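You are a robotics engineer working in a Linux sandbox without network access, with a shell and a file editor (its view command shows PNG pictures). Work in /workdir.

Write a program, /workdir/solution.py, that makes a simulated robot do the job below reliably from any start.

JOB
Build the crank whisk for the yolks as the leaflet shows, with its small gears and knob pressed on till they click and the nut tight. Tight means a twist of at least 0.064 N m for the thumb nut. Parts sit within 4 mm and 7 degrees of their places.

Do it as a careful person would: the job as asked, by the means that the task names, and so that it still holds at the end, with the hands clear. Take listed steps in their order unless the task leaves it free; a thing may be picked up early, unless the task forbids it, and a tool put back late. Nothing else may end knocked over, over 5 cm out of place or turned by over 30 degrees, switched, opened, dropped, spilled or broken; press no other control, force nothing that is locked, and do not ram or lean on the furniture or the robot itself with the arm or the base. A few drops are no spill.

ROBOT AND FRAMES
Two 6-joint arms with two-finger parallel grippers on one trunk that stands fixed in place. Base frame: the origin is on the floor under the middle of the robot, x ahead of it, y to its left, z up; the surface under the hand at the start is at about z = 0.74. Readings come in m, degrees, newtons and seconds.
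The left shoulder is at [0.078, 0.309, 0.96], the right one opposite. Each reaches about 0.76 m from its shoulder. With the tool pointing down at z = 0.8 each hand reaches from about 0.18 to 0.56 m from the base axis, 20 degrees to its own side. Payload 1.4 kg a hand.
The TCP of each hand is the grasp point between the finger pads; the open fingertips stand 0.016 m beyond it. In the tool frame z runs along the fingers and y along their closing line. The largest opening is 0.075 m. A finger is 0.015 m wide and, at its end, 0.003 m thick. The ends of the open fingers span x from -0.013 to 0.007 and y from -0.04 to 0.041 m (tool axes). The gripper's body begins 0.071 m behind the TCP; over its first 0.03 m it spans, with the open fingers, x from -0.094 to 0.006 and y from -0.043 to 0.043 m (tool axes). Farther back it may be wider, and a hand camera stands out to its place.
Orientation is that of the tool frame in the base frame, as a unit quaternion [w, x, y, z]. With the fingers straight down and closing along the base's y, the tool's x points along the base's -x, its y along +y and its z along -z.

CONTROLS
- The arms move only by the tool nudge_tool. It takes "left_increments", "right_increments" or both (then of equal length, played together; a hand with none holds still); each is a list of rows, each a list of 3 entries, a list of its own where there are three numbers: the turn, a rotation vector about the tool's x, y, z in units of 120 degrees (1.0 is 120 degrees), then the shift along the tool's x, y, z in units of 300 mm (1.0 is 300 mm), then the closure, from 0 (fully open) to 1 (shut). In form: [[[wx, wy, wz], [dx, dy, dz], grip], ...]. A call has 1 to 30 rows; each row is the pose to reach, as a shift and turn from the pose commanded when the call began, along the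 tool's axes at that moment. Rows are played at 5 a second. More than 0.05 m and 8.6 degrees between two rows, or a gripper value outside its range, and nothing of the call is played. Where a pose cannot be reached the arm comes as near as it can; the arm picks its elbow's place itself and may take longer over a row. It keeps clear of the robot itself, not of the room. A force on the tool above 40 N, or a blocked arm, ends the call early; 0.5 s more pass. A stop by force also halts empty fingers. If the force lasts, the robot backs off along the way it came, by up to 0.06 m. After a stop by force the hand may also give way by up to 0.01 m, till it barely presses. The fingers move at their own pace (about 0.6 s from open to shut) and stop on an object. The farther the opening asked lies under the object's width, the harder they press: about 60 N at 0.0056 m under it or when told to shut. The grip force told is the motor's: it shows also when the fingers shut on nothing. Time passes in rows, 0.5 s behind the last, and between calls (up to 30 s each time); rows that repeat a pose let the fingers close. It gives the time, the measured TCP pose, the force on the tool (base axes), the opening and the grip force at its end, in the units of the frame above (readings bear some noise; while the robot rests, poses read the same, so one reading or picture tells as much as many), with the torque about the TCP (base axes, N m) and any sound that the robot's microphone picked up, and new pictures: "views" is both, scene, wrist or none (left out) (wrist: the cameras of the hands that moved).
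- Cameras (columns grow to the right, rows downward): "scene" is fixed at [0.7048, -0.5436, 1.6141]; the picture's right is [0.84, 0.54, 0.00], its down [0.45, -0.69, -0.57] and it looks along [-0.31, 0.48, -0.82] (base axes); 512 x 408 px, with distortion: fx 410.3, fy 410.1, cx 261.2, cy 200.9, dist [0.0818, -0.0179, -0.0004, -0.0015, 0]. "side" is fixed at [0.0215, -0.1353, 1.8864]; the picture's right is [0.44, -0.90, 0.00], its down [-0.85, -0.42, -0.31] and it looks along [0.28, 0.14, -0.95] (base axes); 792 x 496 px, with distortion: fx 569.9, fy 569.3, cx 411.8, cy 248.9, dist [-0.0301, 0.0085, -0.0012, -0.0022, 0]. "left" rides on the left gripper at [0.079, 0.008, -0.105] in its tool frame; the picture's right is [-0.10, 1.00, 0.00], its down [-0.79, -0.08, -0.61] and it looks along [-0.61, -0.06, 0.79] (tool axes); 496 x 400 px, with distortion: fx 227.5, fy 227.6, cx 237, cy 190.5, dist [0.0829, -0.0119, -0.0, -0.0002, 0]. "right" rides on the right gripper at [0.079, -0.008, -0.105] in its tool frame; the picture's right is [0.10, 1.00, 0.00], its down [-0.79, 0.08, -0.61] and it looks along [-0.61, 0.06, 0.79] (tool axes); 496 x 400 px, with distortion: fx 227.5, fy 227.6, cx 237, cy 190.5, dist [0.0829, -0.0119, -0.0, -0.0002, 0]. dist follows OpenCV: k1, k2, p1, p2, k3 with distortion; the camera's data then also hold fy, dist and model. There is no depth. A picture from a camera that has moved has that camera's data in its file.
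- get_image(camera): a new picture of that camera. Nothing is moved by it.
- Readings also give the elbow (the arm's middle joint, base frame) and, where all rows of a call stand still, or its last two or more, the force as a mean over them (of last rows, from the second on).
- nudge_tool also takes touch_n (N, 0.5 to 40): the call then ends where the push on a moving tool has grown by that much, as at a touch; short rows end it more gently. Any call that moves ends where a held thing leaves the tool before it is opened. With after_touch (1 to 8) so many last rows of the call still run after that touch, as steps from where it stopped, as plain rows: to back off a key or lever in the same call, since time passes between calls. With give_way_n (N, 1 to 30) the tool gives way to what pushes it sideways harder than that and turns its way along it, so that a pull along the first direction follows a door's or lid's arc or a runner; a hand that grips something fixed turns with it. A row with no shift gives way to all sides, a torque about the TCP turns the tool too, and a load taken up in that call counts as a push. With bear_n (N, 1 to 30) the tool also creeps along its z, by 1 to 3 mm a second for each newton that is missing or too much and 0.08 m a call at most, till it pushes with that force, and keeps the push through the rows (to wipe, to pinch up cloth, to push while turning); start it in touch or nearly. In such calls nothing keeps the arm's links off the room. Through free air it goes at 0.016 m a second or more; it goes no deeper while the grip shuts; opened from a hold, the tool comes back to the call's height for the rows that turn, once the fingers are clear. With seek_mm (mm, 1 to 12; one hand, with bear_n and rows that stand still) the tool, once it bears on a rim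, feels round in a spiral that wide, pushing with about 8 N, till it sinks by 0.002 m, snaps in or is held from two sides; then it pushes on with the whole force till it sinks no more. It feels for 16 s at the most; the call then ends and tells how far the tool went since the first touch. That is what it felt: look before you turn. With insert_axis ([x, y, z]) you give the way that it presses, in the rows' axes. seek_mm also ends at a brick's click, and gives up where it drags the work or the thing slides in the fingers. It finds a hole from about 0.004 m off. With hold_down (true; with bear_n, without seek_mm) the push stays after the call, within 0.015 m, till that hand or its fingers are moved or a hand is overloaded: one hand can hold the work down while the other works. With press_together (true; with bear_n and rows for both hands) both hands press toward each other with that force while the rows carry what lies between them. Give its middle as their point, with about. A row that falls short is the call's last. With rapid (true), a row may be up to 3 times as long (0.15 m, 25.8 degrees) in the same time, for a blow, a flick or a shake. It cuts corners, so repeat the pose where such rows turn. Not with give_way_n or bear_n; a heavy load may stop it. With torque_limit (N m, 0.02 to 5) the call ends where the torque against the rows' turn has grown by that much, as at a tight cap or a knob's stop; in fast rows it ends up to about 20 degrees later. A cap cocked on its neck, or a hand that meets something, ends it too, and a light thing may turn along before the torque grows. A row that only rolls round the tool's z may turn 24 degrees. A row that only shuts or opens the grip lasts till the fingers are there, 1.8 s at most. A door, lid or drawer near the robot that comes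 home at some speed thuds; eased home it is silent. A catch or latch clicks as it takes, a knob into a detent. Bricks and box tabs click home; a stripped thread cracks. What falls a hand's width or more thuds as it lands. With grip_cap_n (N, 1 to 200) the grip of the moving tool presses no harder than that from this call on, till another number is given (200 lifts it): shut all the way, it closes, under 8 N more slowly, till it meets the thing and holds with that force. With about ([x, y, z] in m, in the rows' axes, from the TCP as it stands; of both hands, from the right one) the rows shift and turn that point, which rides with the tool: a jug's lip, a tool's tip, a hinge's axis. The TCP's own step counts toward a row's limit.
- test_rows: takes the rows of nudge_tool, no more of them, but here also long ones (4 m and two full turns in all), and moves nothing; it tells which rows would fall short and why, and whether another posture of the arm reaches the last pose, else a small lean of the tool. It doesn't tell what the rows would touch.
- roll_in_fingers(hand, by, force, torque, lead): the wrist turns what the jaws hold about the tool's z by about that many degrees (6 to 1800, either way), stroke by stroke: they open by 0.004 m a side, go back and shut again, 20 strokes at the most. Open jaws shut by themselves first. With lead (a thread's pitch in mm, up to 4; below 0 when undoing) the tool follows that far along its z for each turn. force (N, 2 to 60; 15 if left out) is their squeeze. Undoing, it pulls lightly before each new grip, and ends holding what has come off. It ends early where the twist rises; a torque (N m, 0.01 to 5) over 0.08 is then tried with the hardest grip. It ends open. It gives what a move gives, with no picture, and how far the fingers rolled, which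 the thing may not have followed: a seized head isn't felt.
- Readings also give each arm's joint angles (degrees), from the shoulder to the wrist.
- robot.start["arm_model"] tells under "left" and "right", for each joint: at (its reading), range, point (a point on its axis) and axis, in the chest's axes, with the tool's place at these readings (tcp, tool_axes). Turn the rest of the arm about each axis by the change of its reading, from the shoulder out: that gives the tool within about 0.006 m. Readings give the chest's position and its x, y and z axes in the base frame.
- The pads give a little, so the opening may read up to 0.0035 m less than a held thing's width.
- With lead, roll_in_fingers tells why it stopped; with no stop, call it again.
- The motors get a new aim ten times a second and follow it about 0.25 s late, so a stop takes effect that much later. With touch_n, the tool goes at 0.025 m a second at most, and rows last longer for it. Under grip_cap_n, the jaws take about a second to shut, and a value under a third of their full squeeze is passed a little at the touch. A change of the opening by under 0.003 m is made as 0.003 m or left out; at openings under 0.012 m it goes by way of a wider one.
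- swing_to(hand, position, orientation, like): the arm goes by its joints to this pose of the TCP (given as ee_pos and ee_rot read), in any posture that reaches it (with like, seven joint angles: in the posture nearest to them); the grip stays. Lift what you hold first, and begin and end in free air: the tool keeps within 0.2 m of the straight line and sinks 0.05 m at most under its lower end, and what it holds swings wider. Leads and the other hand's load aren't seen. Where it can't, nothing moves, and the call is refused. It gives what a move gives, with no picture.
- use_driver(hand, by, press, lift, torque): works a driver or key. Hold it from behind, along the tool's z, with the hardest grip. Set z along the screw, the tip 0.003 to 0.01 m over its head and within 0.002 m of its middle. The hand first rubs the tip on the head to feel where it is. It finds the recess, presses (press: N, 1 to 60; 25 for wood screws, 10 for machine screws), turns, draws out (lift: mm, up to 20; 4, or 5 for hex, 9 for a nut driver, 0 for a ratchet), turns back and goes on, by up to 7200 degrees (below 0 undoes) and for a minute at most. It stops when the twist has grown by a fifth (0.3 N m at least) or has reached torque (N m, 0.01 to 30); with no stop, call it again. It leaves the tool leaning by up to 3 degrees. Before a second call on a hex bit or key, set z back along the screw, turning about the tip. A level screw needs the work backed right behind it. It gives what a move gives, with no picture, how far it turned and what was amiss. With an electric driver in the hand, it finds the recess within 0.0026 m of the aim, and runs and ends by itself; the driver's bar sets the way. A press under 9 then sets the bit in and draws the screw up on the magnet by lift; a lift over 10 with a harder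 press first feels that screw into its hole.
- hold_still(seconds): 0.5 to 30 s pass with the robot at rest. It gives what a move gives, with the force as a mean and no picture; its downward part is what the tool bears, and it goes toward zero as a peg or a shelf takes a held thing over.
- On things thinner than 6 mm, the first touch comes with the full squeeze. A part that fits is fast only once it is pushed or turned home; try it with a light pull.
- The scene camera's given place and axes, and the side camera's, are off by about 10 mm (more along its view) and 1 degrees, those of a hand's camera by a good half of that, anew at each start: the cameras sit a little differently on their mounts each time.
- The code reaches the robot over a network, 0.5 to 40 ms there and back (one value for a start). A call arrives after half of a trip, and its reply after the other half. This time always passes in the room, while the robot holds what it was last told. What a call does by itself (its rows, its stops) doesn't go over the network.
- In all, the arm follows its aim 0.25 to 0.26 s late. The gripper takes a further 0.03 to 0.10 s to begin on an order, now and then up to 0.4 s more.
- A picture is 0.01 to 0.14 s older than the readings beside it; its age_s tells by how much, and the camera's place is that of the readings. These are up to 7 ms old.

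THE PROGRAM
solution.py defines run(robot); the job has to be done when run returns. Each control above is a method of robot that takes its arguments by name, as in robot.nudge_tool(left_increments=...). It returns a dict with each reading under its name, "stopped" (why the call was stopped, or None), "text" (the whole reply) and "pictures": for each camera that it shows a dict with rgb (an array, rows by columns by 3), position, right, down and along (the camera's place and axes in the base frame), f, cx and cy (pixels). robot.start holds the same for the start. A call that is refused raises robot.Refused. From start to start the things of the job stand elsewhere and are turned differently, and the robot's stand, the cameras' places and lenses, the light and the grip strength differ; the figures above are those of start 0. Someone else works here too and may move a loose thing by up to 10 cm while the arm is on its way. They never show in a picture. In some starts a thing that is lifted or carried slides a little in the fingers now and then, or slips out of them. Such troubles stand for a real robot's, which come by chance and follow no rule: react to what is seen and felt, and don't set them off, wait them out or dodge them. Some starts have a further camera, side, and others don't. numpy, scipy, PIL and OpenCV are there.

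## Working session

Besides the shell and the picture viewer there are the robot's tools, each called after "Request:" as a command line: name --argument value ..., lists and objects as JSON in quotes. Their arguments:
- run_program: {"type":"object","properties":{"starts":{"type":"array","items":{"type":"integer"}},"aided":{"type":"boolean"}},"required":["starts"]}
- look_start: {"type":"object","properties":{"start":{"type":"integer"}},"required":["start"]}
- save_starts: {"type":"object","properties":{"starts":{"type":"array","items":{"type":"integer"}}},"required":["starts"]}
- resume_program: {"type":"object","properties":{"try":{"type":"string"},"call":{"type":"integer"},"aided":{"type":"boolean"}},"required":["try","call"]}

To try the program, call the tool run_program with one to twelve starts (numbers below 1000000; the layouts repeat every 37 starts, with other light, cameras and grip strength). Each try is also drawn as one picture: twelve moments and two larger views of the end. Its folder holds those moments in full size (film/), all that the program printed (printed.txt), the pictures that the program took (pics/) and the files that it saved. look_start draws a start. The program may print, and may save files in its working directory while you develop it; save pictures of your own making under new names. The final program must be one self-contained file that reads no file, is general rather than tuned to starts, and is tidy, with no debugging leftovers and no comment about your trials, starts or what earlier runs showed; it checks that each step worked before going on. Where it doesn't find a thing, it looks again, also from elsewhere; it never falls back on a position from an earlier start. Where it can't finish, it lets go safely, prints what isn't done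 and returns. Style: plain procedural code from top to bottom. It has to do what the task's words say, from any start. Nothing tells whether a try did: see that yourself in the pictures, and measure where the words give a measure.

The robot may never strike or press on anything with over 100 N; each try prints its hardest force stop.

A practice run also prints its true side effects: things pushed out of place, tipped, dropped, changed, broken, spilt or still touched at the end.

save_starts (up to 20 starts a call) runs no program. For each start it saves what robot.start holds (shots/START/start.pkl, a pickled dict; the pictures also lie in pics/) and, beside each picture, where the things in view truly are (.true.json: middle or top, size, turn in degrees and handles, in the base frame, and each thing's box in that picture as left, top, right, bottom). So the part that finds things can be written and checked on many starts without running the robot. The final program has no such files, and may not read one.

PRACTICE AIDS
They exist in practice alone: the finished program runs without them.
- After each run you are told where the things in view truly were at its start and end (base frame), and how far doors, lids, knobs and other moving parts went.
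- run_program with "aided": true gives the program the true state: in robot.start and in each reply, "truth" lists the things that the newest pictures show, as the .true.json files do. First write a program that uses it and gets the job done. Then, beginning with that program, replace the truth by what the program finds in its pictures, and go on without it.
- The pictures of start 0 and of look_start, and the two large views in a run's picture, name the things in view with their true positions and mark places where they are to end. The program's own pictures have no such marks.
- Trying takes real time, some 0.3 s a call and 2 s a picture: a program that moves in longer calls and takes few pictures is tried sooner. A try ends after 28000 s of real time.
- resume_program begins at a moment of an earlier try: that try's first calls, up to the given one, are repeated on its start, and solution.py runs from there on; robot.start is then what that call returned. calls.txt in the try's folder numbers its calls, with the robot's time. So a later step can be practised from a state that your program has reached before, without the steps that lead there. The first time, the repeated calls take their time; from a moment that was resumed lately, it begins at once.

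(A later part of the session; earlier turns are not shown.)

```bash
cd /workdir && ls && wc -l src/* && cat build.sh final.sh && cat src/f_find.py
```

```text
B
L
__pycache__
ba0.py
ba1.py
ba2.py
ba3.py
build.sh
ck.txt
dev.py
dims.py
ed.py
ev.py
final.sh
kin0.py
meas.py
mont.py
nutlog.py
pics
pl.py
runs
shots
solution.py
src
start0
survey_design.py
t.py
t2.py
tmp
tr.py
   333 src/a_arm.py
   240 src/b_calib.py
    40 src/base.py
   256 src/c_fit.py
    99 src/d_parts.py
   184 src/e_space.py
    49 src/exp2.py
    53 src/exp3.py
    54 src/exp4.py
    13 src/exp5.py
     3 src/exp6.py
    33 src/exp7.py
    44 src/exp8.py
    22 src/exp9.py
    30 src/exp_cal.py
    13 src/exp_move.py
   301 src/f_find.py
   188 src/g_look.py
   247 src/h_grip.py
   229 src/i_carry.py
   153 src/j_seat.py
   225 src/k_fit.py
   172 src/m_job.py
    77 src/zdev.py
  3058 total
#!/bin/bash
# build.sh [extra files]: concatenates src/[a-y]_*.py and the extras into solution.py
cd /workdir; cat src/[a-y]_*.py "$@" > solution.py; python3 -m py_compile solution.py && wc -l solution.py
#!/bin/bash
# final.sh: builds the self-contained solution.py without dev lines
cd /workdir; cat src/[a-y]_*.py | grep -v '#dev$' > solution.py; python3 -m py_compile solution.py && wc -l solution.py; python3 -m pyflakes solution.py 2>/dev/null; grep -n 'note(\|snap(\|checkpoint(\|DEV\|traceback' solution.py


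MAP_STEP = 0.002
TABLE_WIDTH = 1.22
WHOLE_AREA = (0.1, -0.75), (0.95, 0.95)


def bare_colour(view):
    """The colour of the greyish ground in a picture, as logarithms, or None if too little of it shows."""
    grid = shift_grid(0.5, 0.01, [TABLE]) + view["camera"][:3, 3] * (1, 1, 0)
    pixels = project(view, grid[on_table(grid)])
    colour = np.log(sample(view["rgb"], pixels[sample(view["clear"], pixels) > 0.99]) + 8.0)
    tint = colour - colour.mean(-1, keepdims=True)
    bare = (np.abs(tint).max(-1) < 0.2) & (np.abs(tint[:, 1]) < 0.06) & (colour.mean(-1) > np.log(60))
    return np.median(colour[bare], 0) if bare.sum() > 150 else None


def table_colour(view):
    """The table's colour in a picture: its camera's usual one, as light as it is there."""
    if "white" not in view:
        usual, seen = ARMS[view["hand"]]["white"], bare_colour(view)
        view["white"] = usual if seen is None else usual + (seen - usual).mean()
    return view["white"]


def shades(view, pixels):
    """Redness, blueness and lightness at pixels, all against the table's."""
    c = np.log(sample(view["rgb"], pixels) + 8.0) - table_colour(view)
    return np.stack([c[..., 0] - c[..., 1], c[..., 2] - c[..., 1], c.mean(-1)], -1)


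def unexplained(view):
    """1 where a picture shows neither the gripper nor a known thing, the boards' tops aside."""
    mask = cv2.erode(view["clear"], np.ones((7, 7)))
    for thing in WORLD["things"]:
        for solid in HULLS[thing["kind"]][thing["kind"] in BOARDS:]:
            points = place(thing["pose"], surface([solid], 0.012))
            points = points[(points - view["camera"][:3, 3]) @ view["camera"][:3, 2] > 0.03]
            if len(points):
                outline = cv2.convexHull(np.clip(project(view, points), -3000, 3000).astype(np.int32))
                cv2.polylines(cv2.fillConvexPoly(mask, outline, 0), [outline], True, 0, 6)
    return mask


def table_map(views, low, high, rise=0.0):
    """Pictures blended at some height over the ground: the cells' places, their shades, and how much the
    pictures differ there in fine detail, as they do where something stands out."""
    xs, ys = (np.arange(a, b, MAP_STEP) for a, b in zip(low, high))
    grid = np.stack(np.broadcast_arrays(xs[:, None], ys[None], 0.0), -1)
    grid[..., 2] = level_at(grid) + rise
    total, weights = np.zeros(grid.shape[:2] + (5,)), np.full(grid.shape[:2], 1e-6)
    for view in views:
        d = grid - view["camera"][:3, 3]
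        length = np.linalg.norm(d, axis=-1)
        near = (length < 0.55) & (d @ view["camera"][:3, 2] > 0.5 * length)
        if near.any():
            pixels = project(view, grid[near])
            weight = (sample(unexplained(view), pixels) > 0.99) * (d[near][:, 2] / length[near] ** 3) ** 2
            grey = np.log(view["rgb"].mean(-1).astype(np.float32) + 20)
            fine = np.clip(sample(cv2.GaussianBlur(grey, (0, 0), 0.7) - cv2.GaussianBlur(grey, (0, 0), 2), pixels) / 0.06, -1, 1)
            total[near] += np.c_[shades(view, pixels), fine, fine ** 2] * weight[:, None]
            weights[near] += weight
    total = (total / weights[..., None]).astype(np.float32)
    return dict(grid=grid, shades=total[..., :3], relief=total[..., 4] - total[..., 3] ** 2, seen=weights > 1)


def likeness(chart, shade, tolerance):
    return np.exp(-(((chart["shades"] - shade) * (1, 1, 0.4)) ** 2).sum(-1) / tolerance ** 2).astype(np.float32) * chart["seen"]


def on_table(points, margin=0.0):
    front, right, left = WORLD["table"]
    x, y = points[..., 0], points[..., 1]
    return (x > front + margin) & (y > right + margin) & (y < left - margin)


def find_table(chart):
    """The table's front edge and its two sides; the wall stands at the left one."""
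    x, y = chart["grid"][:, 0, 0], chart["grid"][0, :, 1]
    grey = (np.abs(chart["shades"][..., :2]).max(-1) < 0.09) & (chart["shades"][..., 2] > -0.4) & chart["seen"]
    front = x[np.argmax(gaussian_filter1d(grey[:, (y > -0.3) & (y < 0.5)].mean(1), 1) > 0.45)]
    band = (x > front + 0.02) & (x < front + 0.35)
    share = (grey[band].sum(0) + 1) / (chart["seen"][band].sum(0) + 4)
    right = y[np.convolve(share, np.ones(round(TABLE_WIDTH / MAP_STEP)), "valid").argmax()]
    WORLD["table"] = front, right, right + TABLE_WIDTH


def best_place(chart, merit, weights, yaws, allowed=1.0):
    """The allowed place and the turn at which a pattern of weights gathers most of a map."""
    axis = np.arange(-115, 116) * MAP_STEP
    offsets = np.stack(np.broadcast_arrays(axis[:, None], axis[None]), -1)
    best = (-np.inf,)
    for yaw in yaws:
        pattern = weights(*np.moveaxis(offsets @ yaw_turn(yaw)[:2, :2], -1, 0)).astype(np.float32)
        gain = cv2.filter2D(merit, -1, pattern / np.abs(pattern).sum(), borderType=cv2.BORDER_CONSTANT) * allowed
        best = max(best, (gain.max(), yaw, gain.argmax()))
    return best[0], frame(yaw_turn(best[1]), np.r_[chart["grid"].reshape(-1, 3)[best[2], :2], TABLE])


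def views_of(views, point, count=5, farthest=0.45):
    """The nearest pictures that show a point."""
    around = point + shift_grid(0.015, 0.015)
    ranked = []
    for k, view in enumerate(views):
        d = point - view["camera"][:3, 3]
        share = sample(view["clear"], project(view, around)).mean()
        if share > 0.5 and 0.5 * np.linalg.norm(d) < d @ view["camera"][:3, 2] and np.linalg.norm(d) < farthest:
            ranked.append((np.linalg.norm(d) / share, k))
    return [views[k] for _, k in sorted(ranked)[:count]]


def find_furniture(chart, views):
    """The two boards, the wooden one with its pegs toward the robot, and the leaflet behind them."""
    table = on_table(chart["grid"])
    for kind, shade in zip(BOARDS, ((-0.2, -0.12, -0.04), (0.24, -0.13, -0.33))):
        half = SHAPES[kind][0]["outline"].max(0)
        share, pose = best_place(chart, likeness(chart, shade, 0.15) * table,
                                 lambda u, v: (np.abs(u) < half[0]) & (np.abs(v) < half[1]), range(-180, 0, 2))
        if share > 0.15:
            pose = fit_pose(SHAPES[kind], pose, views_of(views, pose[:3, 3], 8), [8, 8, 0.01, 0.01, 0.01, 3],
                            reaches=(8, 5, 3, 2))
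            WORLD["things"].append(dict(kind=kind, pose=pose))
    share, pose = best_place(chart, likeness(chart, (0.07, -0.18, 0.05), 0.13) * table,
                             lambda u, v: (np.abs(u) < 0.21) * (np.abs(v) < 0.025) * np.sign(v),
                             np.arange(-115, -64, 1.5), on_table(chart["grid"], 0.35))
    if share > 0.05:
        WORLD["things"].append(dict(kind="leaflet", pose=pose @ frame(turn([np.radians(72), 0, 0]))))


def find_room(views):
    """The table and what furniture is on it."""
    WORLD.update(things=[], table=(0.3, -0.35, 0.55))
    for hand in SIDE:
        colours = [bare_colour(view) for view in views if view["hand"] == hand]
        ARMS[hand]["white"] = np.median([colour for colour in colours if colour is not None], 0)
    chart = table_map(views, *WHOLE_AREA, 0.01)
    find_table(chart)
    find_furniture(chart, views)


def level_at(points, inset=0.0):
    """The height of the table or of a board under points."""
    levels = np.full(points.shape[:-1], TABLE)
    for thing in WORLD["things"]:
        if thing["kind"] in BOARDS:
            flat = place(inverse(thing["pose"]), points)[..., :2]
            levels[(np.abs(flat) < SHAPES[thing["kind"]][0]["outline"].max(0) - inset).all(-1)] = TABLE + 0.01
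    return levels


def spot_of(kind, pose):
    return place(pose, np.array(KINDS[kind]["spot"]) / 1000)


def set_down(kind, R, spot):
    """The pose of a part so turned, with its middle over spot, that just touches what is under it."""
    pose = frame(R, spot - R @ KINDS[kind]["spot"] / 1000)
    points = place(pose, SKINS[kind][::3])
    return shifted(pose, UP * (level_at(points, 0.002) - points[:, 2]).max())


def spins(kind):
    return [yaw_turn(spin) for spin in np.arange(0, KINDS[kind]["repeat"] - 0.1, KINDS[kind]["yaw_step"])]


def covers_near(point, but=None):
    """The shapes that may hide something at a point."""
    return [(SHAPES[t["kind"]], t["pose"]) for t in WORLD["things"] if t is not but and t["kind"] != "leaflet"
            and np.linalg.norm(t["pose"][:2, 3] - point[:2]) < (0.25 if t["kind"] in BOARDS else 0.13)]


def polish(kind, pose, views, covers):
    """Fit a loose part closely, given that it lies on something. Returns the trust in its pose, and that pose."""
    solids = SHAPES[kind]
    pose = free = fit_pose(solids, pose, views, [3, 3, 3, 6, 6, 6], covers)
    even = np.ptp(level_at(place(pose, SKINS[kind]))) == 0
    tilt = angle_between(pose[:3, 2], UP)
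    lean = min((rest - tilt for rest in KINDS[kind]["rests"]), key=abs)
    lying = abs(lean) < (14 if even else 3)
    R = turn(unit(np.cross(UP, pose[:3, 2]) + 1e-9) * np.radians(lean * lying)) @ pose[:3, :3]
    spot = spot_of(kind, pose)
    rise = spot_of(kind, set_down(kind, R, spot))[2] - spot[2]
    sight = unit(views[0]["camera"][:3, 3] - spot)
    if even or abs(rise) > 0.002:
        pose = set_down(kind, R, spot + sight * rise / max(sight[2], 0.5))
    sway = (0.1 if abs(R[2, 2]) > 0.99 else 2) if lying else 4
    pose = fit_pose(solids, pose, views, [3, 3, 0.1 if even else 0.7, sway, sway, 6], covers, (3, 2, 1.5))
    fits = (trust(kind, pose, views, covers), pose), (0.7 * trust(kind, free, views, covers), free)
    return max(fits, key=lambda fit: fit[0])


def locate(kind, views, spot, reach, rests, covers):
    """The best pose of a part whose middle is within reach of spot. Returns the trust in it, and that pose."""
    solids, best = SHAPES[kind], (-1.0, None)
    uneven = np.ptp(level_at(spot + shift_grid(np.ptp(SKINS[kind], axis=0).max() / 2 + reach, 0.005))) > 0
    lean = (4 if kind in ("bowl", "lid", "cover") else 11) if uneven else 2
    for tilt in rests:
        tipped = turn([0, np.radians(tilt), 0])
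        turns = [yaw_turn(yaw) @ tipped for yaw in range(0, 360, 8 if kind == "beater" else 20)]
        poses = [set_down(kind, R, spot) for R in (turns if tilt % 180 else tipped @ spins(kind))]
        if uneven:
            poses = [shifted(pose, UP * (TABLE - place(pose, SKINS[kind][::3])[:, 2].min())) for pose in poses]
        ranked = search_pose(solids, poses, views[:4], shift_grid(reach, 0.0025, (0, 0.005, 0.01) if uneven else (0,)), 1.5)
        for _, pose in ranked[:3 + 2 * uneven]:
            for _ in range(1 + uneven):
                pose = hunt_pose(solids, pose, views, [2, 2, 2 if uneven else 0.5, lean, lean, 4], covers, spot_of(kind, pose))
                if KINDS[kind]["repeat"] < 360:
                    pose = search_pose(solids, pose @ frame(spins(kind)), views, shift_grid(0.001, 0.001), 0.0)[0][1]
            best = max(best, polish(kind, pose, views, covers), key=lambda entry: entry[0])
    return best


def patches(chart, kind):
    """Places in a map that look like a kind of part, likeliest first."""
    spec, grid = KINDS[kind], chart["grid"]
    if kind == "cover":
        radii = np.hypot(*np.mgrid[-9:10, -9:10]) * MAP_STEP
        ring, hole = (cv2.filter2D(chart["shades"][..., 2], -1, mask / mask.sum())
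                      for mask in ((radii > 0.012) & (radii < 0.017), radii < 0.009))
        merit = np.clip(np.minimum(ring + 0.1, ring - hole), 0, 1) * 2
    elif spec["shade"]:
        merit = likeness(chart, spec["shade"], 0.13 + 0.19 * np.linalg.norm(spec["shade"][:2]))
    else:
        steps = cv2.morphologyEx(grid[..., 2], cv2.MORPH_GRADIENT, np.ones((4, 4))) > 0
        merit = 3 * chart["relief"] * np.where(steps, 0.25, 1)
    merit = cv2.GaussianBlur(merit * on_table(grid, 0.008), (0, 0), spec["size"] / 1000 / MAP_STEP)
    peaks = (merit == cv2.dilate(merit, np.ones((17, 17)))) & (merit > 0.1)
    return grid[peaks][np.argsort(-merit[peaks])]


def shade_of(kind, pose, views):
    """The middle shade of a part's outer faces in pictures."""
    solids = [solid for solid in SHAPES[kind] if not solid["clear"]]
    points = place(pose, surface(solids, 0.004))
    seen = []
    for view in views:
        pixels = project(view, points)
        seen.append(shades(view, pixels)[sample(view["clear"], pixels) > 0.99])
    return np.median(np.concatenate(seen + [np.zeros((1, 3))]), 0)


def overlap(a, b):
    """The share of one thing's surface that lies at or in another."""
    near = cKDTree(place(b["pose"], SKINS[b["kind"]])).query(place(a["pose"], SKINS[a["kind"]][::3]), distance_upper_bound=0.004)
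    return np.isfinite(near[0]).mean()


def missing_kinds():
    known = [thing["kind"] for thing in WORLD["things"]]
    return [kind for kind, spec in KINDS.items() for _ in range(spec["count"] - known.count(kind))]


def admit(fit, least):
    """Add a find to the known things if it is missing, well borne out, and lies in no other part."""
    parts = [thing for thing in WORLD["things"] if thing["kind"] in KINDS]
    if fit["kind"] not in missing_kinds() or fit["trust"] < least or any(overlap(fit, part) > 0.3 for part in parts):
        return False
    WORLD["things"].append(fit)
    return True


def shown(kind, pose, views, covers=()):
    """How well pictures show a part's edges: about 1 or more where it truly is."""
    return support(SHAPES[kind], pose, views, covers) / KINDS[kind]["support"]


def trust(kind, pose, views, covers):
    """How far the edges and the colour in pictures bear a part out: about 1 or more where it truly is."""
    usual = KINDS[kind]["shade"] or (0, 0, 0)
    off = np.linalg.norm((shade_of(kind, pose, views) - usual) * (1, 1, 0.3 * bool(KINDS[kind]["shade"])))
    edges = shown(kind, pose, views, covers)
    if kind == "beater":
        edges = min(edges, support(SHAPES[kind][1:], pose, views, covers) / 0.3)
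    return edges / (1 + (off / (0.3 + 0.55 * np.linalg.norm(usual[:2]))) ** 4)


def doubts_of(kind, pose):
    """How often a part was thought to be about here and then did not show."""
    return sum(k == kind and np.linalg.norm(at - spot_of(kind, pose)) < 0.02 for k, at in WORLD["doubted"])


def find_parts(views, low, high, least, tries):
    """Look in an area for the parts that are missing, and add what is found with some least trust to the known things."""
    WORLD["fits"] = {}  #dev
    for kinds in [[kind] for kind in KINDS if KINDS[kind]["shade"]] + [[kind for kind in KINDS if not KINDS[kind]["shade"]]]:
        count, fits = sum(map(missing_kinds().count, kinds)), []
        if not count:
            continue
        chart = table_map(views, low, high, {"cover": 0.033, "beater": 0.0}.get(kinds[0], 0.008))
        for spot in patches(chart, kinds[0])[:2 * count + tries]:
            near = [dict(view, fields={}) for view in views_of(views, spot)]
            for kind in kinds:
                if kind in missing_kinds() and len(near) > 1:
                    reach = 0.01 if KINDS[kind]["size"] < 7 else 0.025 if KINDS[kind]["shade"] else 0.033
                    score, pose = locate(kind, near, spot, reach, KINDS[kind]["rests"], covers_near(spot))
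                    fits.append(dict(kind=kind, pose=pose, trust=(score > 0.5) * score * 0.8 ** doubts_of(kind, pose)))
                    if admit(fits[-1], 1.0):
                        break
        WORLD["fits"][kinds[0]] = [(f["kind"][0]+'%.2f'%(f["trust"])) for f in fits]  #dev
        for fit in sorted(fits, key=lambda entry: -entry["trust"]):
            admit(fit, least)
```

```bash
cd /workdir && cat src/a_arm.py src/b_calib.py
```

```text
import numpy as np
import cv2
from scipy.ndimage import gaussian_filter1d
from scipy.sparse import csr_matrix
from scipy.sparse.csgraph import dijkstra
from scipy.spatial import cKDTree
from scipy.spatial.transform import Rotation

TABLE = 0.74
SIDE = {"left": 1.0, "right": -1.0}
OTHER = {"left": "right", "right": "left"}
UP = np.array([0.0, 0.0, 1.0])
DOWN = np.diag([-1.0, 1.0, -1.0])

# The arm with its upper arm upright and the tool pointing down.
JOINT_AXES = np.array([[0, 0, 1], [0, 1, 0], [0, 1, 0], [0, 1, 0], [1, 0, 0], [0, 0, 1]], float)
JOINT_POINTS = np.array([[0.06, 0, 0.96], [0.08, 0, 0.96], [0.08, 0, 1.224],
                         [0.325, 0, 1.284], [0.325, 0, 1.21], [0.325, 0, 1.21]])
TCP_HOME = np.array([0.281, 0, 1.0437])
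JOINT_LOW = np.radians([-140, -80, -68, -172, -80, -114])
JOINT_HIGH = np.radians([140, 110, 78, -10, 80, 114])
LINK_MASSES = np.array([0, 1.5, 1.0, 0.45, 0.4, 0.7])
LINK_CENTRES = np.array([[0.06, 0, 0.94], [0.08, 0, 1.09], [0.2, 0, 1.27],
                         [0.36, 0, 1.25], [0.325, 0, 1.2], [0.325, 0, 1.12]])
FRICTION = np.radians([0.07, 0.35, 0.12, 0.13, 0.13, 0.13])
STIFFNESS = np.array([80, 80, 80, 10, 10, 10])
PLAY = np.radians([0.115, 0, 0, 0, 0, 0.035])
WRIST_PLAY = np.radians([0, 0, 0, 0.125, 0.1, 0])

# What separates the true arm from its readings: base shift and turn, joint offsets,
# camera shift and turn, sag per newton metre of joints 2 to 5, and a factor on the play.
ERROR_MEAN = np.r_[0, 0, 0, np.radians([0, -1, 0]), np.radians([0, 0.3, 0.3, 0, 0, 0]), np.zeros(6),
                   np.radians([0.037, 0.03, 0.33, 0.35]), 1.0]
ERROR_SPREAD = np.r_[0.012, 0.012, 0.003, np.radians([0.5, 0.5, 0.5]), np.radians([0.5, 0.5, 0.5, 3, 2, 1.5]),
                     0.006, 0.006, 0.006, np.radians([0.8, 0.8, 0.8]),
                     np.radians([0.008, 0.02, 0.08, 0.1]), 0.15]

WORLD = {}
ARMS = {}


class Trouble(Exception):
    """A step did not go as planned."""


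class Lost(Trouble):
    """The whisk does not show in its place."""


def unit(v):
    return np.asarray(v, float) / np.linalg.norm(v, axis=-1, keepdims=True)


def turn(v):
    """Rotation matrices of rotation vectors."""
    return Rotation.from_rotvec(v).as_matrix()


def turn_vector(R):
    return Rotation.from_matrix(R).as_rotvec()


def frame(R=np.eye(3), p=(0, 0, 0)):
    R = np.asarray(R)
    M = np.zeros(R.shape[:-2] + (4, 4))
    M[..., :3, :3], M[..., :3, 3], M[..., 3, 3] = R, p, 1
    return M


def inverse(M):
    R = np.swapaxes(M[..., :3, :3], -1, -2)
    return frame(R, -(R @ M[..., :3, 3:])[..., 0])


def place(M, points):
    return np.asarray(points) @ M[:3, :3].T + M[:3, 3]


def shifted(M, d):
    return frame(M[..., :3, :3], M[..., :3, 3] + d)


def yaw_turn(degrees):
    return turn(UP * np.radians(degrees))


def heading(v):
    return np.degrees(np.arctan2(v[1], v[0]))


def wrap(degrees):
    return (degrees + 180) % 360 - 180


def angle_between(a, b):
    return np.degrees(np.arccos(np.clip(unit(a) @ unit(b), -1, 1)))


def tool_turn(yaw, pitch=0.0, roll=0.0):
    """Tool pointing down, leaning by pitch toward the heading yaw, with its camera behind it."""
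    return Rotation.from_euler("ZYX", [yaw, -pitch, roll], degrees=True).as_matrix() @ DOWN


def between(A, B, share):
    w = turn_vector(A[:3, :3].T @ B[:3, :3])
    return frame(A[:3, :3] @ turn(w * share), A[:3, 3] + (B[:3, 3] - A[:3, 3]) * share)


def nudged(M, twist):
    """Poses shifted by the first half of a twist and turned in place by its second half."""
    return frame(turn(twist[..., 3:]) @ M[..., :3, :3], M[..., :3, 3] + twist[..., :3])


def twist_between(A, B):
    return np.concatenate([B[..., :3, 3] - A[..., :3, 3],
                           turn_vector(B[..., :3, :3] @ np.swapaxes(A[..., :3, :3], -1, -2))], -1)


def shoulder(hand):
    return np.array([0.06, 0.3 * SIDE[hand], 0.96])


def link_frames(hand, q):
    q = np.asarray(q)
    M, links = frame(p=(0, 0.3 * SIDE[hand], 0)), []
    for j in range(6):
        R = turn(q[..., j, None] * JOINT_AXES[j])
        M = M @ frame(R, JOINT_POINTS[j] - R @ JOINT_POINTS[j])
        links.append(M)
    return links


def forward(hand, q):
    return link_frames(hand, q)[-1] @ frame(DOWN, TCP_HOME)


def backward(hand, M):
    """Joint angles for a read pose; beyond reach, the elbow's angle runs past its limit."""
    R = M[..., :3, :3]
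    W = M[..., :3, 3] - 0.1663 * R[..., 2] - 0.044 * R[..., 0] - shoulder(hand)
    q1 = np.arctan2(W[..., 1], W[..., 0])
    Q = turn(-q1[..., None] * UP) @ R @ DOWN
    lean = np.arctan2(Q[..., 0, 2], Q[..., 2, 2])
    q5 = -np.arcsin(np.clip(Q[..., 1, 2], -1, 1))
    q6 = np.arctan2(Q[..., 1, 0], Q[..., 1, 1])
    r = np.hypot(W[..., 0], W[..., 1]) - 0.02 + 0.074 * np.sin(lean)
    z = W[..., 2] + 0.074 * np.cos(lean)
    a, b, d = 0.264, np.hypot(0.245, 0.06), np.hypot(r, z)
    q2 = np.arctan2(r, z) - np.arccos(np.clip((a * a + d * d - b * b) / (2 * a * d), -1, 1))
    q3 = np.pi / 2 + np.arctan2(0.06, 0.245) - np.arccos(np.clip((a * a + b * b - d * d) / (2 * a * b), -1, 1))
    return np.stack([q1, q2, q3, lean - q2 - q3, q5, q6], -1)


def gravity_torques(hand, q):
    links = link_frames(hand, q)
    moment, mass, torques = 0.0, 0.0, []
    for j in range(5, -1, -1):
        R, p = links[j][..., :3, :3], links[j][..., :3, 3]
        moment = moment + LINK_MASSES[j] * (R @ LINK_CENTRES[j] + p)
        mass += LINK_MASSES[j]
        lever = moment - mass * (R @ JOINT_POINTS[j] + p)
        torques.append((np.cross(lever, -9.81 * UP) * (R @ JOINT_AXES[j])).sum(-1))
    return np.stack(torques[::-1], -1)


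def true_tool(hand, q, play=0.0, errors=None):
    """Where the tool truly is when the motors read q."""
    e = ARMS[hand]["errors"] if errors is None else errors
    torques = gravity_torques(hand, q)
    q = q + e[6:12] + np.r_[0, e[18:22], 0] * torques + WRIST_PLAY * np.tanh(torques / 0.05) + e[22] * play
    R = turn(e[3:6])
    return frame(R, shoulder(hand) - R @ shoulder(hand) + e[:3]) @ forward(hand, q)


def camera_mount(hand, errors=None):
    e = np.zeros(23) if errors is None else errors
    R = Rotation.from_euler("ZYZ", [-174.4 * SIDE[hand], 37.727, -90.035], degrees=True).as_matrix()
    return frame(R, (0.0792, 0.0077 * SIDE[hand], -0.10477)) @ frame(turn(e[15:18]), e[12:15])


def joints_for(hand, M, play=0.0):
    """The motor angles that truly bring the tool to M (one pose or a stack of them)."""
    aim = M
    for _ in range(3):
        q = backward(hand, aim)
        aim = forward(hand, q) @ inverse(true_tool(hand, q, play)) @ M
    return backward(hand, aim)


def tool(hand):
    arm = ARMS[hand]
    return true_tool(hand, arm["q"], arm["play"])


def camera_frame(picture):
    u, _, v = np.linalg.svd(np.array([picture["right"], picture["down"], picture["along"]]).T)
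    return frame(u @ v, picture["position"])


def read_joints(hand, reply):
    picture = reply["pictures"].get(hand)
    if picture is not None:
        return backward(hand, camera_frame(picture) @ inverse(camera_mount(hand)))
    w, x, y, z = reply[hand + "_ee_rot"]
    return backward(hand, frame(Rotation.from_quat([x, y, z, w]).as_matrix(), reply[hand + "_ee_pos"]))


def listen(reply):
    if "snap" in reply["text"] or "click" in reply["text"]:
        WORLD["clicked"] = True


def take_readings(reply, hand, via=()):
    """Note a reply for the hand that moved; via are the joint angles that it passed."""
    arm = ARMS[hand]
    q = read_joints(hand, reply)
    way = [arm["q"]] + [v + (q - via[-1]) for v in via[:-1]] + [q]
    for a, b in zip(way, way[1:]):
        arm["play"] = np.clip(arm["play"] - (b - a), -PLAY, PLAY)
    arm.update(q=q, gap=reply[hand + "_finger_gap"], squeeze=reply[hand + "_finger_force"],
               twist=reply[hand + "_wrist_torque"][2])
    WORLD["reply"] = reply
    listen(reply)


def begin(robot):
    WORLD.update(robot=robot, reply=robot.start, things=[], doubted=[], undone=[], sweeps=0, floor=TABLE,
                 table=(0.3, -0.35, 0.55), random=np.random.default_rng(0))
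    for hand in SIDE:
        q = read_joints(hand, robot.start)
        ARMS[hand] = dict(q=q, aim=q.copy(), play=np.zeros(6), sag=np.zeros(6), errors=ERROR_MEAN.copy(),
                          grip=0.0, held=None)
        take_readings(robot.start, hand)


def grip_for(gap):
    return float(np.clip(1 - gap / 0.075, 0, 1))


def play_rows(hand, aims, grips, **options):
    """Send motor aims as the rows of one call."""
    arm = ARMS[hand]
    steps = inverse(forward(hand, arm["aim"])) @ forward(hand, np.array(aims))
    rows = [[(np.degrees(turn_vector(D[:3, :3])) / 120).tolist(), (D[:3, 3] / 0.3).tolist(), float(g)]
            for D, g in zip(steps, grips)]
    reply = WORLD["robot"].nudge_tool(**{hand + "_increments": rows}, **options)
    take_readings(reply, hand, [] if reply["stopped"] else list(aims))
    arm["aim"], arm["grip"] = np.array(aims[-1]), float(grips[-1])
    if reply["stopped"] or "out of reach" in reply["text"]:
        arm["aim"] = arm["q"].copy()
    if "out of reach" in reply["text"]: note("REACH", hand, np.degrees(arm["q"]).round(), body_room(hand, arm["q"]), arms_apart(hand, arm["q"]), np.degrees(aims[-1]).round())  #dev
    return reply


def jacobian(hand, q, point):
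    """How each joint shifts a point of the tool and turns the tool, as columns."""
    links = link_frames(hand, q)
    axes = np.array([M[:3, :3] @ axis for M, axis in zip(links, JOINT_AXES)])
    pivots = np.array([place(M, p) for M, p in zip(links, JOINT_POINTS)])
    return np.c_[np.cross(axes, point - pivots), axes].T


def load_lead(hand, q):
    """How far the motors must aim beyond a posture to bear what the hand holds."""
    arm = ARMS[hand]
    if arm["held"] is None:
        return np.zeros(6)
    kind = arm["held"]["kind"]
    middle = spot_of(kind, forward(hand, q) @ arm["hold"])
    return 9.81 * HANDLING[kind]["mass"] * jacobian(hand, q, middle)[2] / STIFFNESS


def row_count(hand, a, b, speed):
    """Rows needed between two postures at a speed in metres per row."""
    poses = forward(hand, np.linspace(a, b, 21))
    steps = twist_between(poses[:-1], poses[1:])
    shift, angle = np.linalg.norm(steps[:, :3], axis=1).max(), np.degrees(np.linalg.norm(steps[:, 3:], axis=1).max())
    return int(np.ceil(max(1, 20 * shift / speed, 20 * angle / min(7.0, 400 * speed))))


def drive(hand, way, extra=0.0, free=True, grip=None, rest=1, **options):
    """Pass joint angles row by row, leading each joint by its friction, its play and its sag.

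    extra is added to the aims, to push. After a move in free air the sag is reckoned anew.
    """
    arm = ARMS[hand]
    play, last, aims = arm["play"], arm["q"], []
    lead = np.clip(arm["aim"] - arm["q"] - arm["sag"] - load_lead(hand, last), -FRICTION, FRICTION)
    for row in way:
        change = row - play - last
        moving = np.abs(change) > np.radians(0.02)
        play = np.where(moving, -PLAY * np.sign(change), play)
        lead = np.where(moving, FRICTION * np.sign(change), lead)
        last = np.where(moving, row - play, last)
        aims.append(last + lead + arm["sag"] + load_lead(hand, last))
    aims = list(np.array(aims) + extra)
    aims = list(np.linspace(arm["aim"], aims[0], row_count(hand, arm["aim"], aims[0], 0.045) + 1)[1:-1]) + aims
    aims += [aims[-1]] * rest
    for part in np.array_split(aims, (len(aims) + 23) // 24):
        reply = play_rows(hand, part, [arm["grip"] if grip is None else grip] * len(part), **options)
        if reply["stopped"] or "out of reach" in reply["text"]:
            return reply
    if free and arm["held"] is not None: weigh(hand, last)  #dev
    if free and np.linalg.norm((forward(hand, last) - forward(hand, arm["q"]))[:3, 3]) < 0.008:
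        arm["sag"] = arm["sag"] + 0.5 * (last - arm["q"])
    return reply


def swing(hand, postures, speed=0.035, **options):
    """Go by the joints through postures, easing into the last one."""
    way = [ARMS[hand]["q"]]
    for q in np.reshape(postures, (-1, 6)):
        way += list(np.linspace(way[-1], q, row_count(hand, way[-1], q, speed) + 1)[1:])
    ease = [way[-1] + (way[-2] - way[-1]) * share for share in (0.4, 0.1, 0)]
    return drive(hand, way[1:-1] + ease, **options)


def move(hand, goal, speed=0.012, **options):
    """Go in a straight line to a true tool pose, easing in."""
    here = tool(hand)
    count = row_count(hand, ARMS[hand]["q"], joints_for(hand, goal), speed)
    shares = np.r_[1:count, count - 0.4, count - 0.1, count] / count
    return drive(hand, joints_for(hand, np.array([between(here, goal, s) for s in shares])), **options)


def set_grip(hand, grip):
    return play_rows(hand, [ARMS[hand]["aim"]] * 3, [grip] * 3)


def shut_on(hand, width):
    """Shut the fingers on something of a known width, slowly till they have met it."""
    grips = [grip_for(gap) for gap in width + np.array([0.006, 0.0025, -0.001, -0.0045]) if gap > 0.012] + [1.0] * 3
    return play_rows(hand, [ARMS[hand]["aim"]] * len(grips), grips)


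# A finger's outline as its camera sees it (x, outward from the pad, z), and its convex pieces.
FINGER_OUTLINE = np.array([(6.34, 23.68, -52.46), (6.02, 7.42, -13.11), (5.77, 2.7, 14.32), (5.78, 0.14, 14.32),
                           (-4.7, -0.05, 14.35), (-18.17, 0.11, 0.15), (-40.43, 1.5, -25.84)]) / 1000
FINGER_SECTIONS = np.array([(14.4, -4.8, 2.7), (0, -18.3, 5.2), (-13.1, -29.8, 7.4), (-26, -41, 12.8),
                            (-43, -60, 19.8), (-52.5, -80, 23.7), (-58, -94, 24.5), (-71, -94, 24.5)]) / 1000


def project(view, points):
    """Pixels of points given in the base frame."""
    lens, C = view["lens"], view["camera"]
    X = (points - C[:3, 3]) @ C[:3, :3]
    xy = X[..., :2] / np.maximum(X[..., 2:], 1e-3)
    r = np.minimum((xy * xy).sum(-1, keepdims=True), 3.0)
    k1, k2 = lens["dist"][:2]
    return xy * (1 + k1 * r + k2 * r * r) * (lens["f"], lens["fy"]) + (lens["cx"], lens["cy"])


def rays(view, pixels):
    """Directions in the base frame of the rays through pixels."""
    lens = view["lens"]
    seen = (np.asarray(pixels, float) - (lens["cx"], lens["cy"])) / (lens["f"], lens["fy"])
    xy, (k1, k2) = seen, lens["dist"][:2]
    for _ in range(8):
        r = (xy * xy).sum(-1, keepdims=True)
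        xy = seen / (1 + k1 * r + k2 * r * r)
    return unit(np.concatenate([xy, np.ones_like(xy[..., :1])], -1)) @ view["camera"][:3, :3].T


def on_level(view, pixels, z):
    d, eye = rays(view, pixels), view["camera"][:3, 3]
    return eye + d * (z - eye[2]) / np.minimum(d[..., 2:], -1e-3)


def sample(image, pixels):
    pixels = np.asarray(pixels, np.float32)
    flat = pixels.reshape(-1, 2)
    padded = np.pad(flat, ((0, 1024 - len(flat) % 1024), (0, 0)))
    values = cv2.remap(image, padded.reshape(-1, 1024, 2), None, cv2.INTER_LINEAR)
    return values.reshape((-1,) + image.shape[2:])[:len(flat)].reshape(pixels.shape[:-1] + image.shape[2:])


def finger_piece(k, side, gap, depth=1.0):
    """Corners of the k-th slice of a finger, no farther back than depth."""
    return np.array([(x, side * (gap / 2 + y), z) for z, back, thick in FINGER_SECTIONS[k:k + 2]
                     for x in (0.006, max(back, -depth)) for y in (0, thick)])


def clear_area(view, margin=2, depth=1.0):
    """1 where the picture is not covered by the hand's own gripper."""
    own = dict(lens=view["lens"], camera=inverse(view["tool"]) @ view["camera"])
    pieces = [finger_piece(k, side, view["gap"], depth) for k in range(7) for side in (-1, 1)]
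    pieces.append([(x, y, z) for x in (-0.09, 0.008) for y in (-0.052, 0.052) for z in (-0.11, -0.075)])
    reach = max(0.026 + view["gap"] / 2, 0.04)
    pieces.append([(x, y, z) for x in (-0.02, 0.008) for y in (-reach, reach) for z in (-0.08, -0.062)])
    mask = np.zeros(view["rgb"].shape[:2], np.uint8)
    for corners in map(np.array, pieces):
        pixels = project(own, ((corners[:, None] + corners[None]) / 2).reshape(-1, 3))
        cv2.fillConvexPoly(mask, cv2.convexHull(np.round(pixels).astype(np.int32)), 1)
    mask = cv2.dilate(mask, cv2.getStructuringElement(cv2.MORPH_ELLIPSE, (2 * margin + 1, 2 * margin + 1)))
    mask[:2] = mask[-2:] = mask[:, :2] = mask[:, -2:] = 1
    return 1 - mask.astype(np.float32)


def make_view(hand, picture):
    arm = ARMS[hand]
    view = dict(hand=hand, rgb=picture["rgb"], lens={k: picture[k] for k in ("f", "fy", "cx", "cy", "dist")},
                q=arm["q"].copy(), play=arm["play"].copy(), gap=arm["gap"])
    locate_view(view)
    return view


def locate_view(view):
    hand = view["hand"]
    view["tool"] = true_tool(hand, view["q"], view["play"])
    view["camera"] = view["tool"] @ camera_mount(hand, ARMS[hand]["errors"])
    view["clear"] = clear_area(view, 2 if "mount" in ARMS[hand] else 14)


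def look(hand):
    """A new picture of a hand's camera, with its true pose."""
    reply = WORLD["robot"].get_image(camera=hand)
    ARMS[hand]["q"] = read_joints(hand, reply)
    listen(reply)
    return make_view(hand, reply["pictures"][hand])


def fit_mount(hand, views):
    """Find how the camera sits on its hand from the outline of the open fingers."""
    views = [v for v in views if v["hand"] == hand and v["gap"] > 0.07]
    grey = np.percentile([v["rgb"].mean(-1) for v in views], 65, axis=0).astype(np.float32)
    points, tangents, sides = [], [], []
    for side in (-1, 1):
        corners = FINGER_OUTLINE * (1, side, 1) + (0, side * 0.0375, 0)
        for a, b, count in zip(corners, corners[1:], (16, 12, 1, 3, 8, 8)):
            for share in 0.1 + 0.8 * (np.arange(count) + 0.5) / count:
                points.append(a + (b - a) * share), tangents.append(unit(b - a)), sides.append([side])
    points, tangents = np.array(points), np.array(tangents)

    def pixels(mount, at=points):
        return project(dict(lens=views[0]["lens"], camera=camera_mount(hand, np.r_[np.zeros(12), mount])), at)

    mount = start = ARMS[hand]["errors"][12:18]
    prior = np.diag(np.array([2e-3] * 3 + [0.01] * 3) ** -2.0)
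    for reach in (9, 6, 4, 3, 2, 2):
        spots = pixels(mount)
        along = unit(pixels(mount, points + 1e-4 * tangents) - spots)
        normals = np.c_[-along[:, 1], along[:, 0]] * sides
        offsets = np.arange(-reach - 2, reach + 2.01, 0.1)
        rise = gaussian_filter1d(sample(grey, spots[:, None] + normals[:, None] * offsets[:, None]), 7, 1, order=1)
        miss = offsets[20:-20][rise[:, 20:-20].argmax(1)]
        J = np.stack([((pixels(mount + d) - spots) * normals).sum(1) / 1e-6 for d in 1e-6 * np.eye(6)], 1)
        weight = 1 / (0.25 + (3 * miss / reach) ** 2 / 2)
        normal = J.T @ (J * weight[:, None])
        mount = mount + np.linalg.solve(normal + prior, J.T @ (miss * weight) + prior @ (start - mount))
    ARMS[hand]["mount"] = mount, normal
    return float(np.median(np.abs(miss)))


def table_features(view):
    """Features of the bare table top in a picture laid flat, as rays in the camera's frame."""
    C = view["camera"]
    height = C[2, 3] - TABLE
    step = height / 260
    axis = step * np.arange(-450, 450)
    grid = np.stack(np.broadcast_arrays(C[0, 3] + axis[None], C[1, 3] + axis[:, None], TABLE), -1)
    coarse = grid[::10, ::10]
    seen = sample(view["clear"], project(view, coarse)) > 0.99
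    seen &= np.linalg.norm(coarse - C[:3, 3], axis=-1) < 2 * height
    rows, columns = np.nonzero(seen)
    if len(rows) < 30:
        return None
    grid = grid[10 * rows.min():10 * rows.max() + 10, 10 * columns.min():10 * columns.max() + 10]
    pixels = project(view, grid)
    colour = np.log(sample(view["rgb"], pixels).astype(np.float32) + 8)
    grey = colour.mean(-1)
    tint = cv2.GaussianBlur(colour - grey[..., None], (0, 0), 1.5)
    bare = (sample(view["clear"], pixels) > 0.99) & (np.linalg.norm(grid - C[:3, 3], axis=-1) < 2 * height)
    bare &= (np.abs(tint).max(-1) < 0.22) & (np.abs(tint[..., 1]) < 0.06) & (grey > np.log(45))
    bare = cv2.erode(bare.astype(np.uint8), np.ones((7, 7)))
    weight = bare.astype(np.float32)
    smooth = cv2.GaussianBlur(grey * weight, (0, 0), 8) / (cv2.GaussianBlur(weight, (0, 0), 8) + 1e-4)
    grain = np.clip(128 + 500 * (grey - smooth) * weight, 0, 255).astype(np.uint8)
    sift = cv2.SIFT_create(700, contrastThreshold=0.02, enable_precise_upscale=True)
    spots, codes = sift.detectAndCompute(grain, cv2.erode(bare, np.ones((7, 7))))
    if len(spots) < 12:
        return None
    points = grid[0, 0] + step * np.array([s.pt + (0,) for s in spots])
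    return dict(points=points[:, :2], codes=codes, rays=unit((points - C[:3, 3]) @ C[:3, :3]), step=step)


def match_features(a, b):
    """Pairs of rays of two pictures that meet on the table."""
    near = np.linalg.norm(a["points"][:, None] - b["points"][None], axis=-1) < 0.08
    if near.any(1).sum() < 12:
        return None
    unlike = (a["codes"] ** 2).sum(1)[:, None] + (b["codes"] ** 2).sum(1) - 2 * a["codes"] @ b["codes"].T
    best = np.argsort(unlike, 1)[:, :2]
    index = np.arange(len(best))
    good = near[index, best[:, 0]] & (unlike[index, best[:, 0]] < 0.56 * unlike[index, best[:, 1]])
    i, j = index[good], best[good, 0]
    if len(i) < 10:
        return None
    H, fits = cv2.findHomography(1000 * a["points"][i], 1000 * b["points"][j], cv2.RANSAC,
                                 1300 * max(a["step"], b["step"]))
    if H is None or fits.sum() < 10:
        return None
    keep = np.flatnonzero(fits)
    keep = keep[np.linspace(0, len(keep) - 1, min(len(keep), 30)).astype(int)]
    return a["rays"][i[keep]], b["rays"][j[keep]]


def table_hits(cameras, directions):
    """Where rays meet the table, their lengths, and how a camera's twist moves these points."""
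    d = np.einsum("nij,nj->ni", cameras[:, :3, :3], directions)
    length = (TABLE - cameras[:, 2, 3]) / d[:, 2]
    slide = np.eye(3)[:2] - (d[:, :2] / d[:, 2:])[:, :, None] * UP
    swing = np.cross(np.eye(3), (d * length[:, None])[:, None]).transpose(0, 2, 1)
    return cameras[:, :2, 3] + d[:, :2] * length[:, None], length, np.concatenate([slide, slide @ swing], -1)


def calibrate(views):
    """Fit both arms' errors so that all pictures agree on the table's grain. Returns the misfit in pixels."""
    for view in views:
        if "features" not in view:
            view["features"] = table_features(view)
    views = [v for v in views if v["features"] is not None]
    links = []
    for i, view in enumerate(views):
        known = view.setdefault("matches", {})
        for j, other in enumerate(views[:i]):
            if id(other) not in known:
                known[id(other)] = match_features(view["features"], other["features"])
            if known[id(other)] is not None:
                links += [(i, j, a, b) for a, b in zip(*known[id(other)])]
    if len(links) < 100:
        return np.inf
    first, second, first_rays, second_rays = map(np.array, zip(*links))
    n = len(views)
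    q, play = np.array([v["q"] for v in views]), np.array([v["play"] for v in views])
    owned = {hand: np.array([v["hand"] == hand for v in views]) for hand in SIDE}
    spread = np.r_[ERROR_SPREAD, ERROR_SPREAD, np.tile([3e-4] * 3 + [8e-4] * 3, n)]
    mean = np.r_[ERROR_MEAN, ERROR_MEAN, np.zeros(6 * n)]
    x = np.r_[ARMS["left"]["errors"], ARMS["right"]["errors"], np.zeros(6 * n)]
    columns = np.concatenate([6 * first[:, None] + np.arange(6), 6 * second[:, None] + np.arange(6)], 1)
    for tolerance in (20, 5, 2, 1, 0.5, 0.5, 0.5):
        cameras, chain = np.zeros((n, 4, 4)), np.zeros((n, 6, 46))
        normal, slope = np.eye(len(x)), (x - mean) / spread
        for at, hand in zip((0, 23), SIDE):
            mine, e = owned[hand], x[at:at + 23]
            if mine.any():
                poses = [true_tool(hand, q[mine], play[mine], e + d) @ camera_mount(hand, e + d)
                         for d in np.r_[np.zeros((1, 23)), 1e-6 * np.eye(23)]]
                cameras[mine] = poses[0]
                chain[mine, :, at:at + 23] = np.stack([twist_between(poses[0], M) for M in poses[1:]], -1) / 1e-6
            if "mount" in ARMS[hand]:
                seen, weight = ARMS[hand]["mount"]
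                block, scale = slice(at + 12, at + 18), ERROR_SPREAD[12:18]
                normal[block, block] += weight * scale * scale[:, None]
                slope[block] += scale * (weight @ (e[12:18] - seen))
        cameras = nudged(cameras, x[46:].reshape(n, 6))
        a, length_a, moves_a = table_hits(cameras[first], first_rays)
        b, length_b, moves_b = table_hits(cameras[second], second_rays)
        pixel = np.hypot(length_a, length_b) / 227
        misfit = np.linalg.norm(a - b, axis=1) / pixel
        weight = 2 / pixel / np.hypot(1, misfit / tolerance)
        entries = np.concatenate([moves_a, -moves_b], -1) * weight[:, None, None]
        J = csr_matrix((entries.ravel(), columns.repeat(2, 0).ravel(), np.arange(0, entries.size + 1, 12)),
                       shape=(2 * len(a), 6 * n))
        G = np.c_[chain.reshape(-1, 46), np.eye(6 * n)] * spread
        normal += G.T @ ((J.T @ J) @ G)
        slope += G.T @ (J.T @ ((a - b) * weight[:, None]).ravel())
        x = x - spread * np.linalg.solve(normal, slope)
    ARMS["left"]["errors"], ARMS["right"]["errors"] = x[:23], x[23:46]
    WORLD["doubt"] = np.linalg.inv(normal)[:46, :46] * spread[:46] * spread[:46, None]
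    for view, twist in zip(views, x[46:].reshape(n, 6)):
        locate_view(view)
        view["camera"] = nudged(view["camera"], twist)
    return float(np.median(misfit))
```

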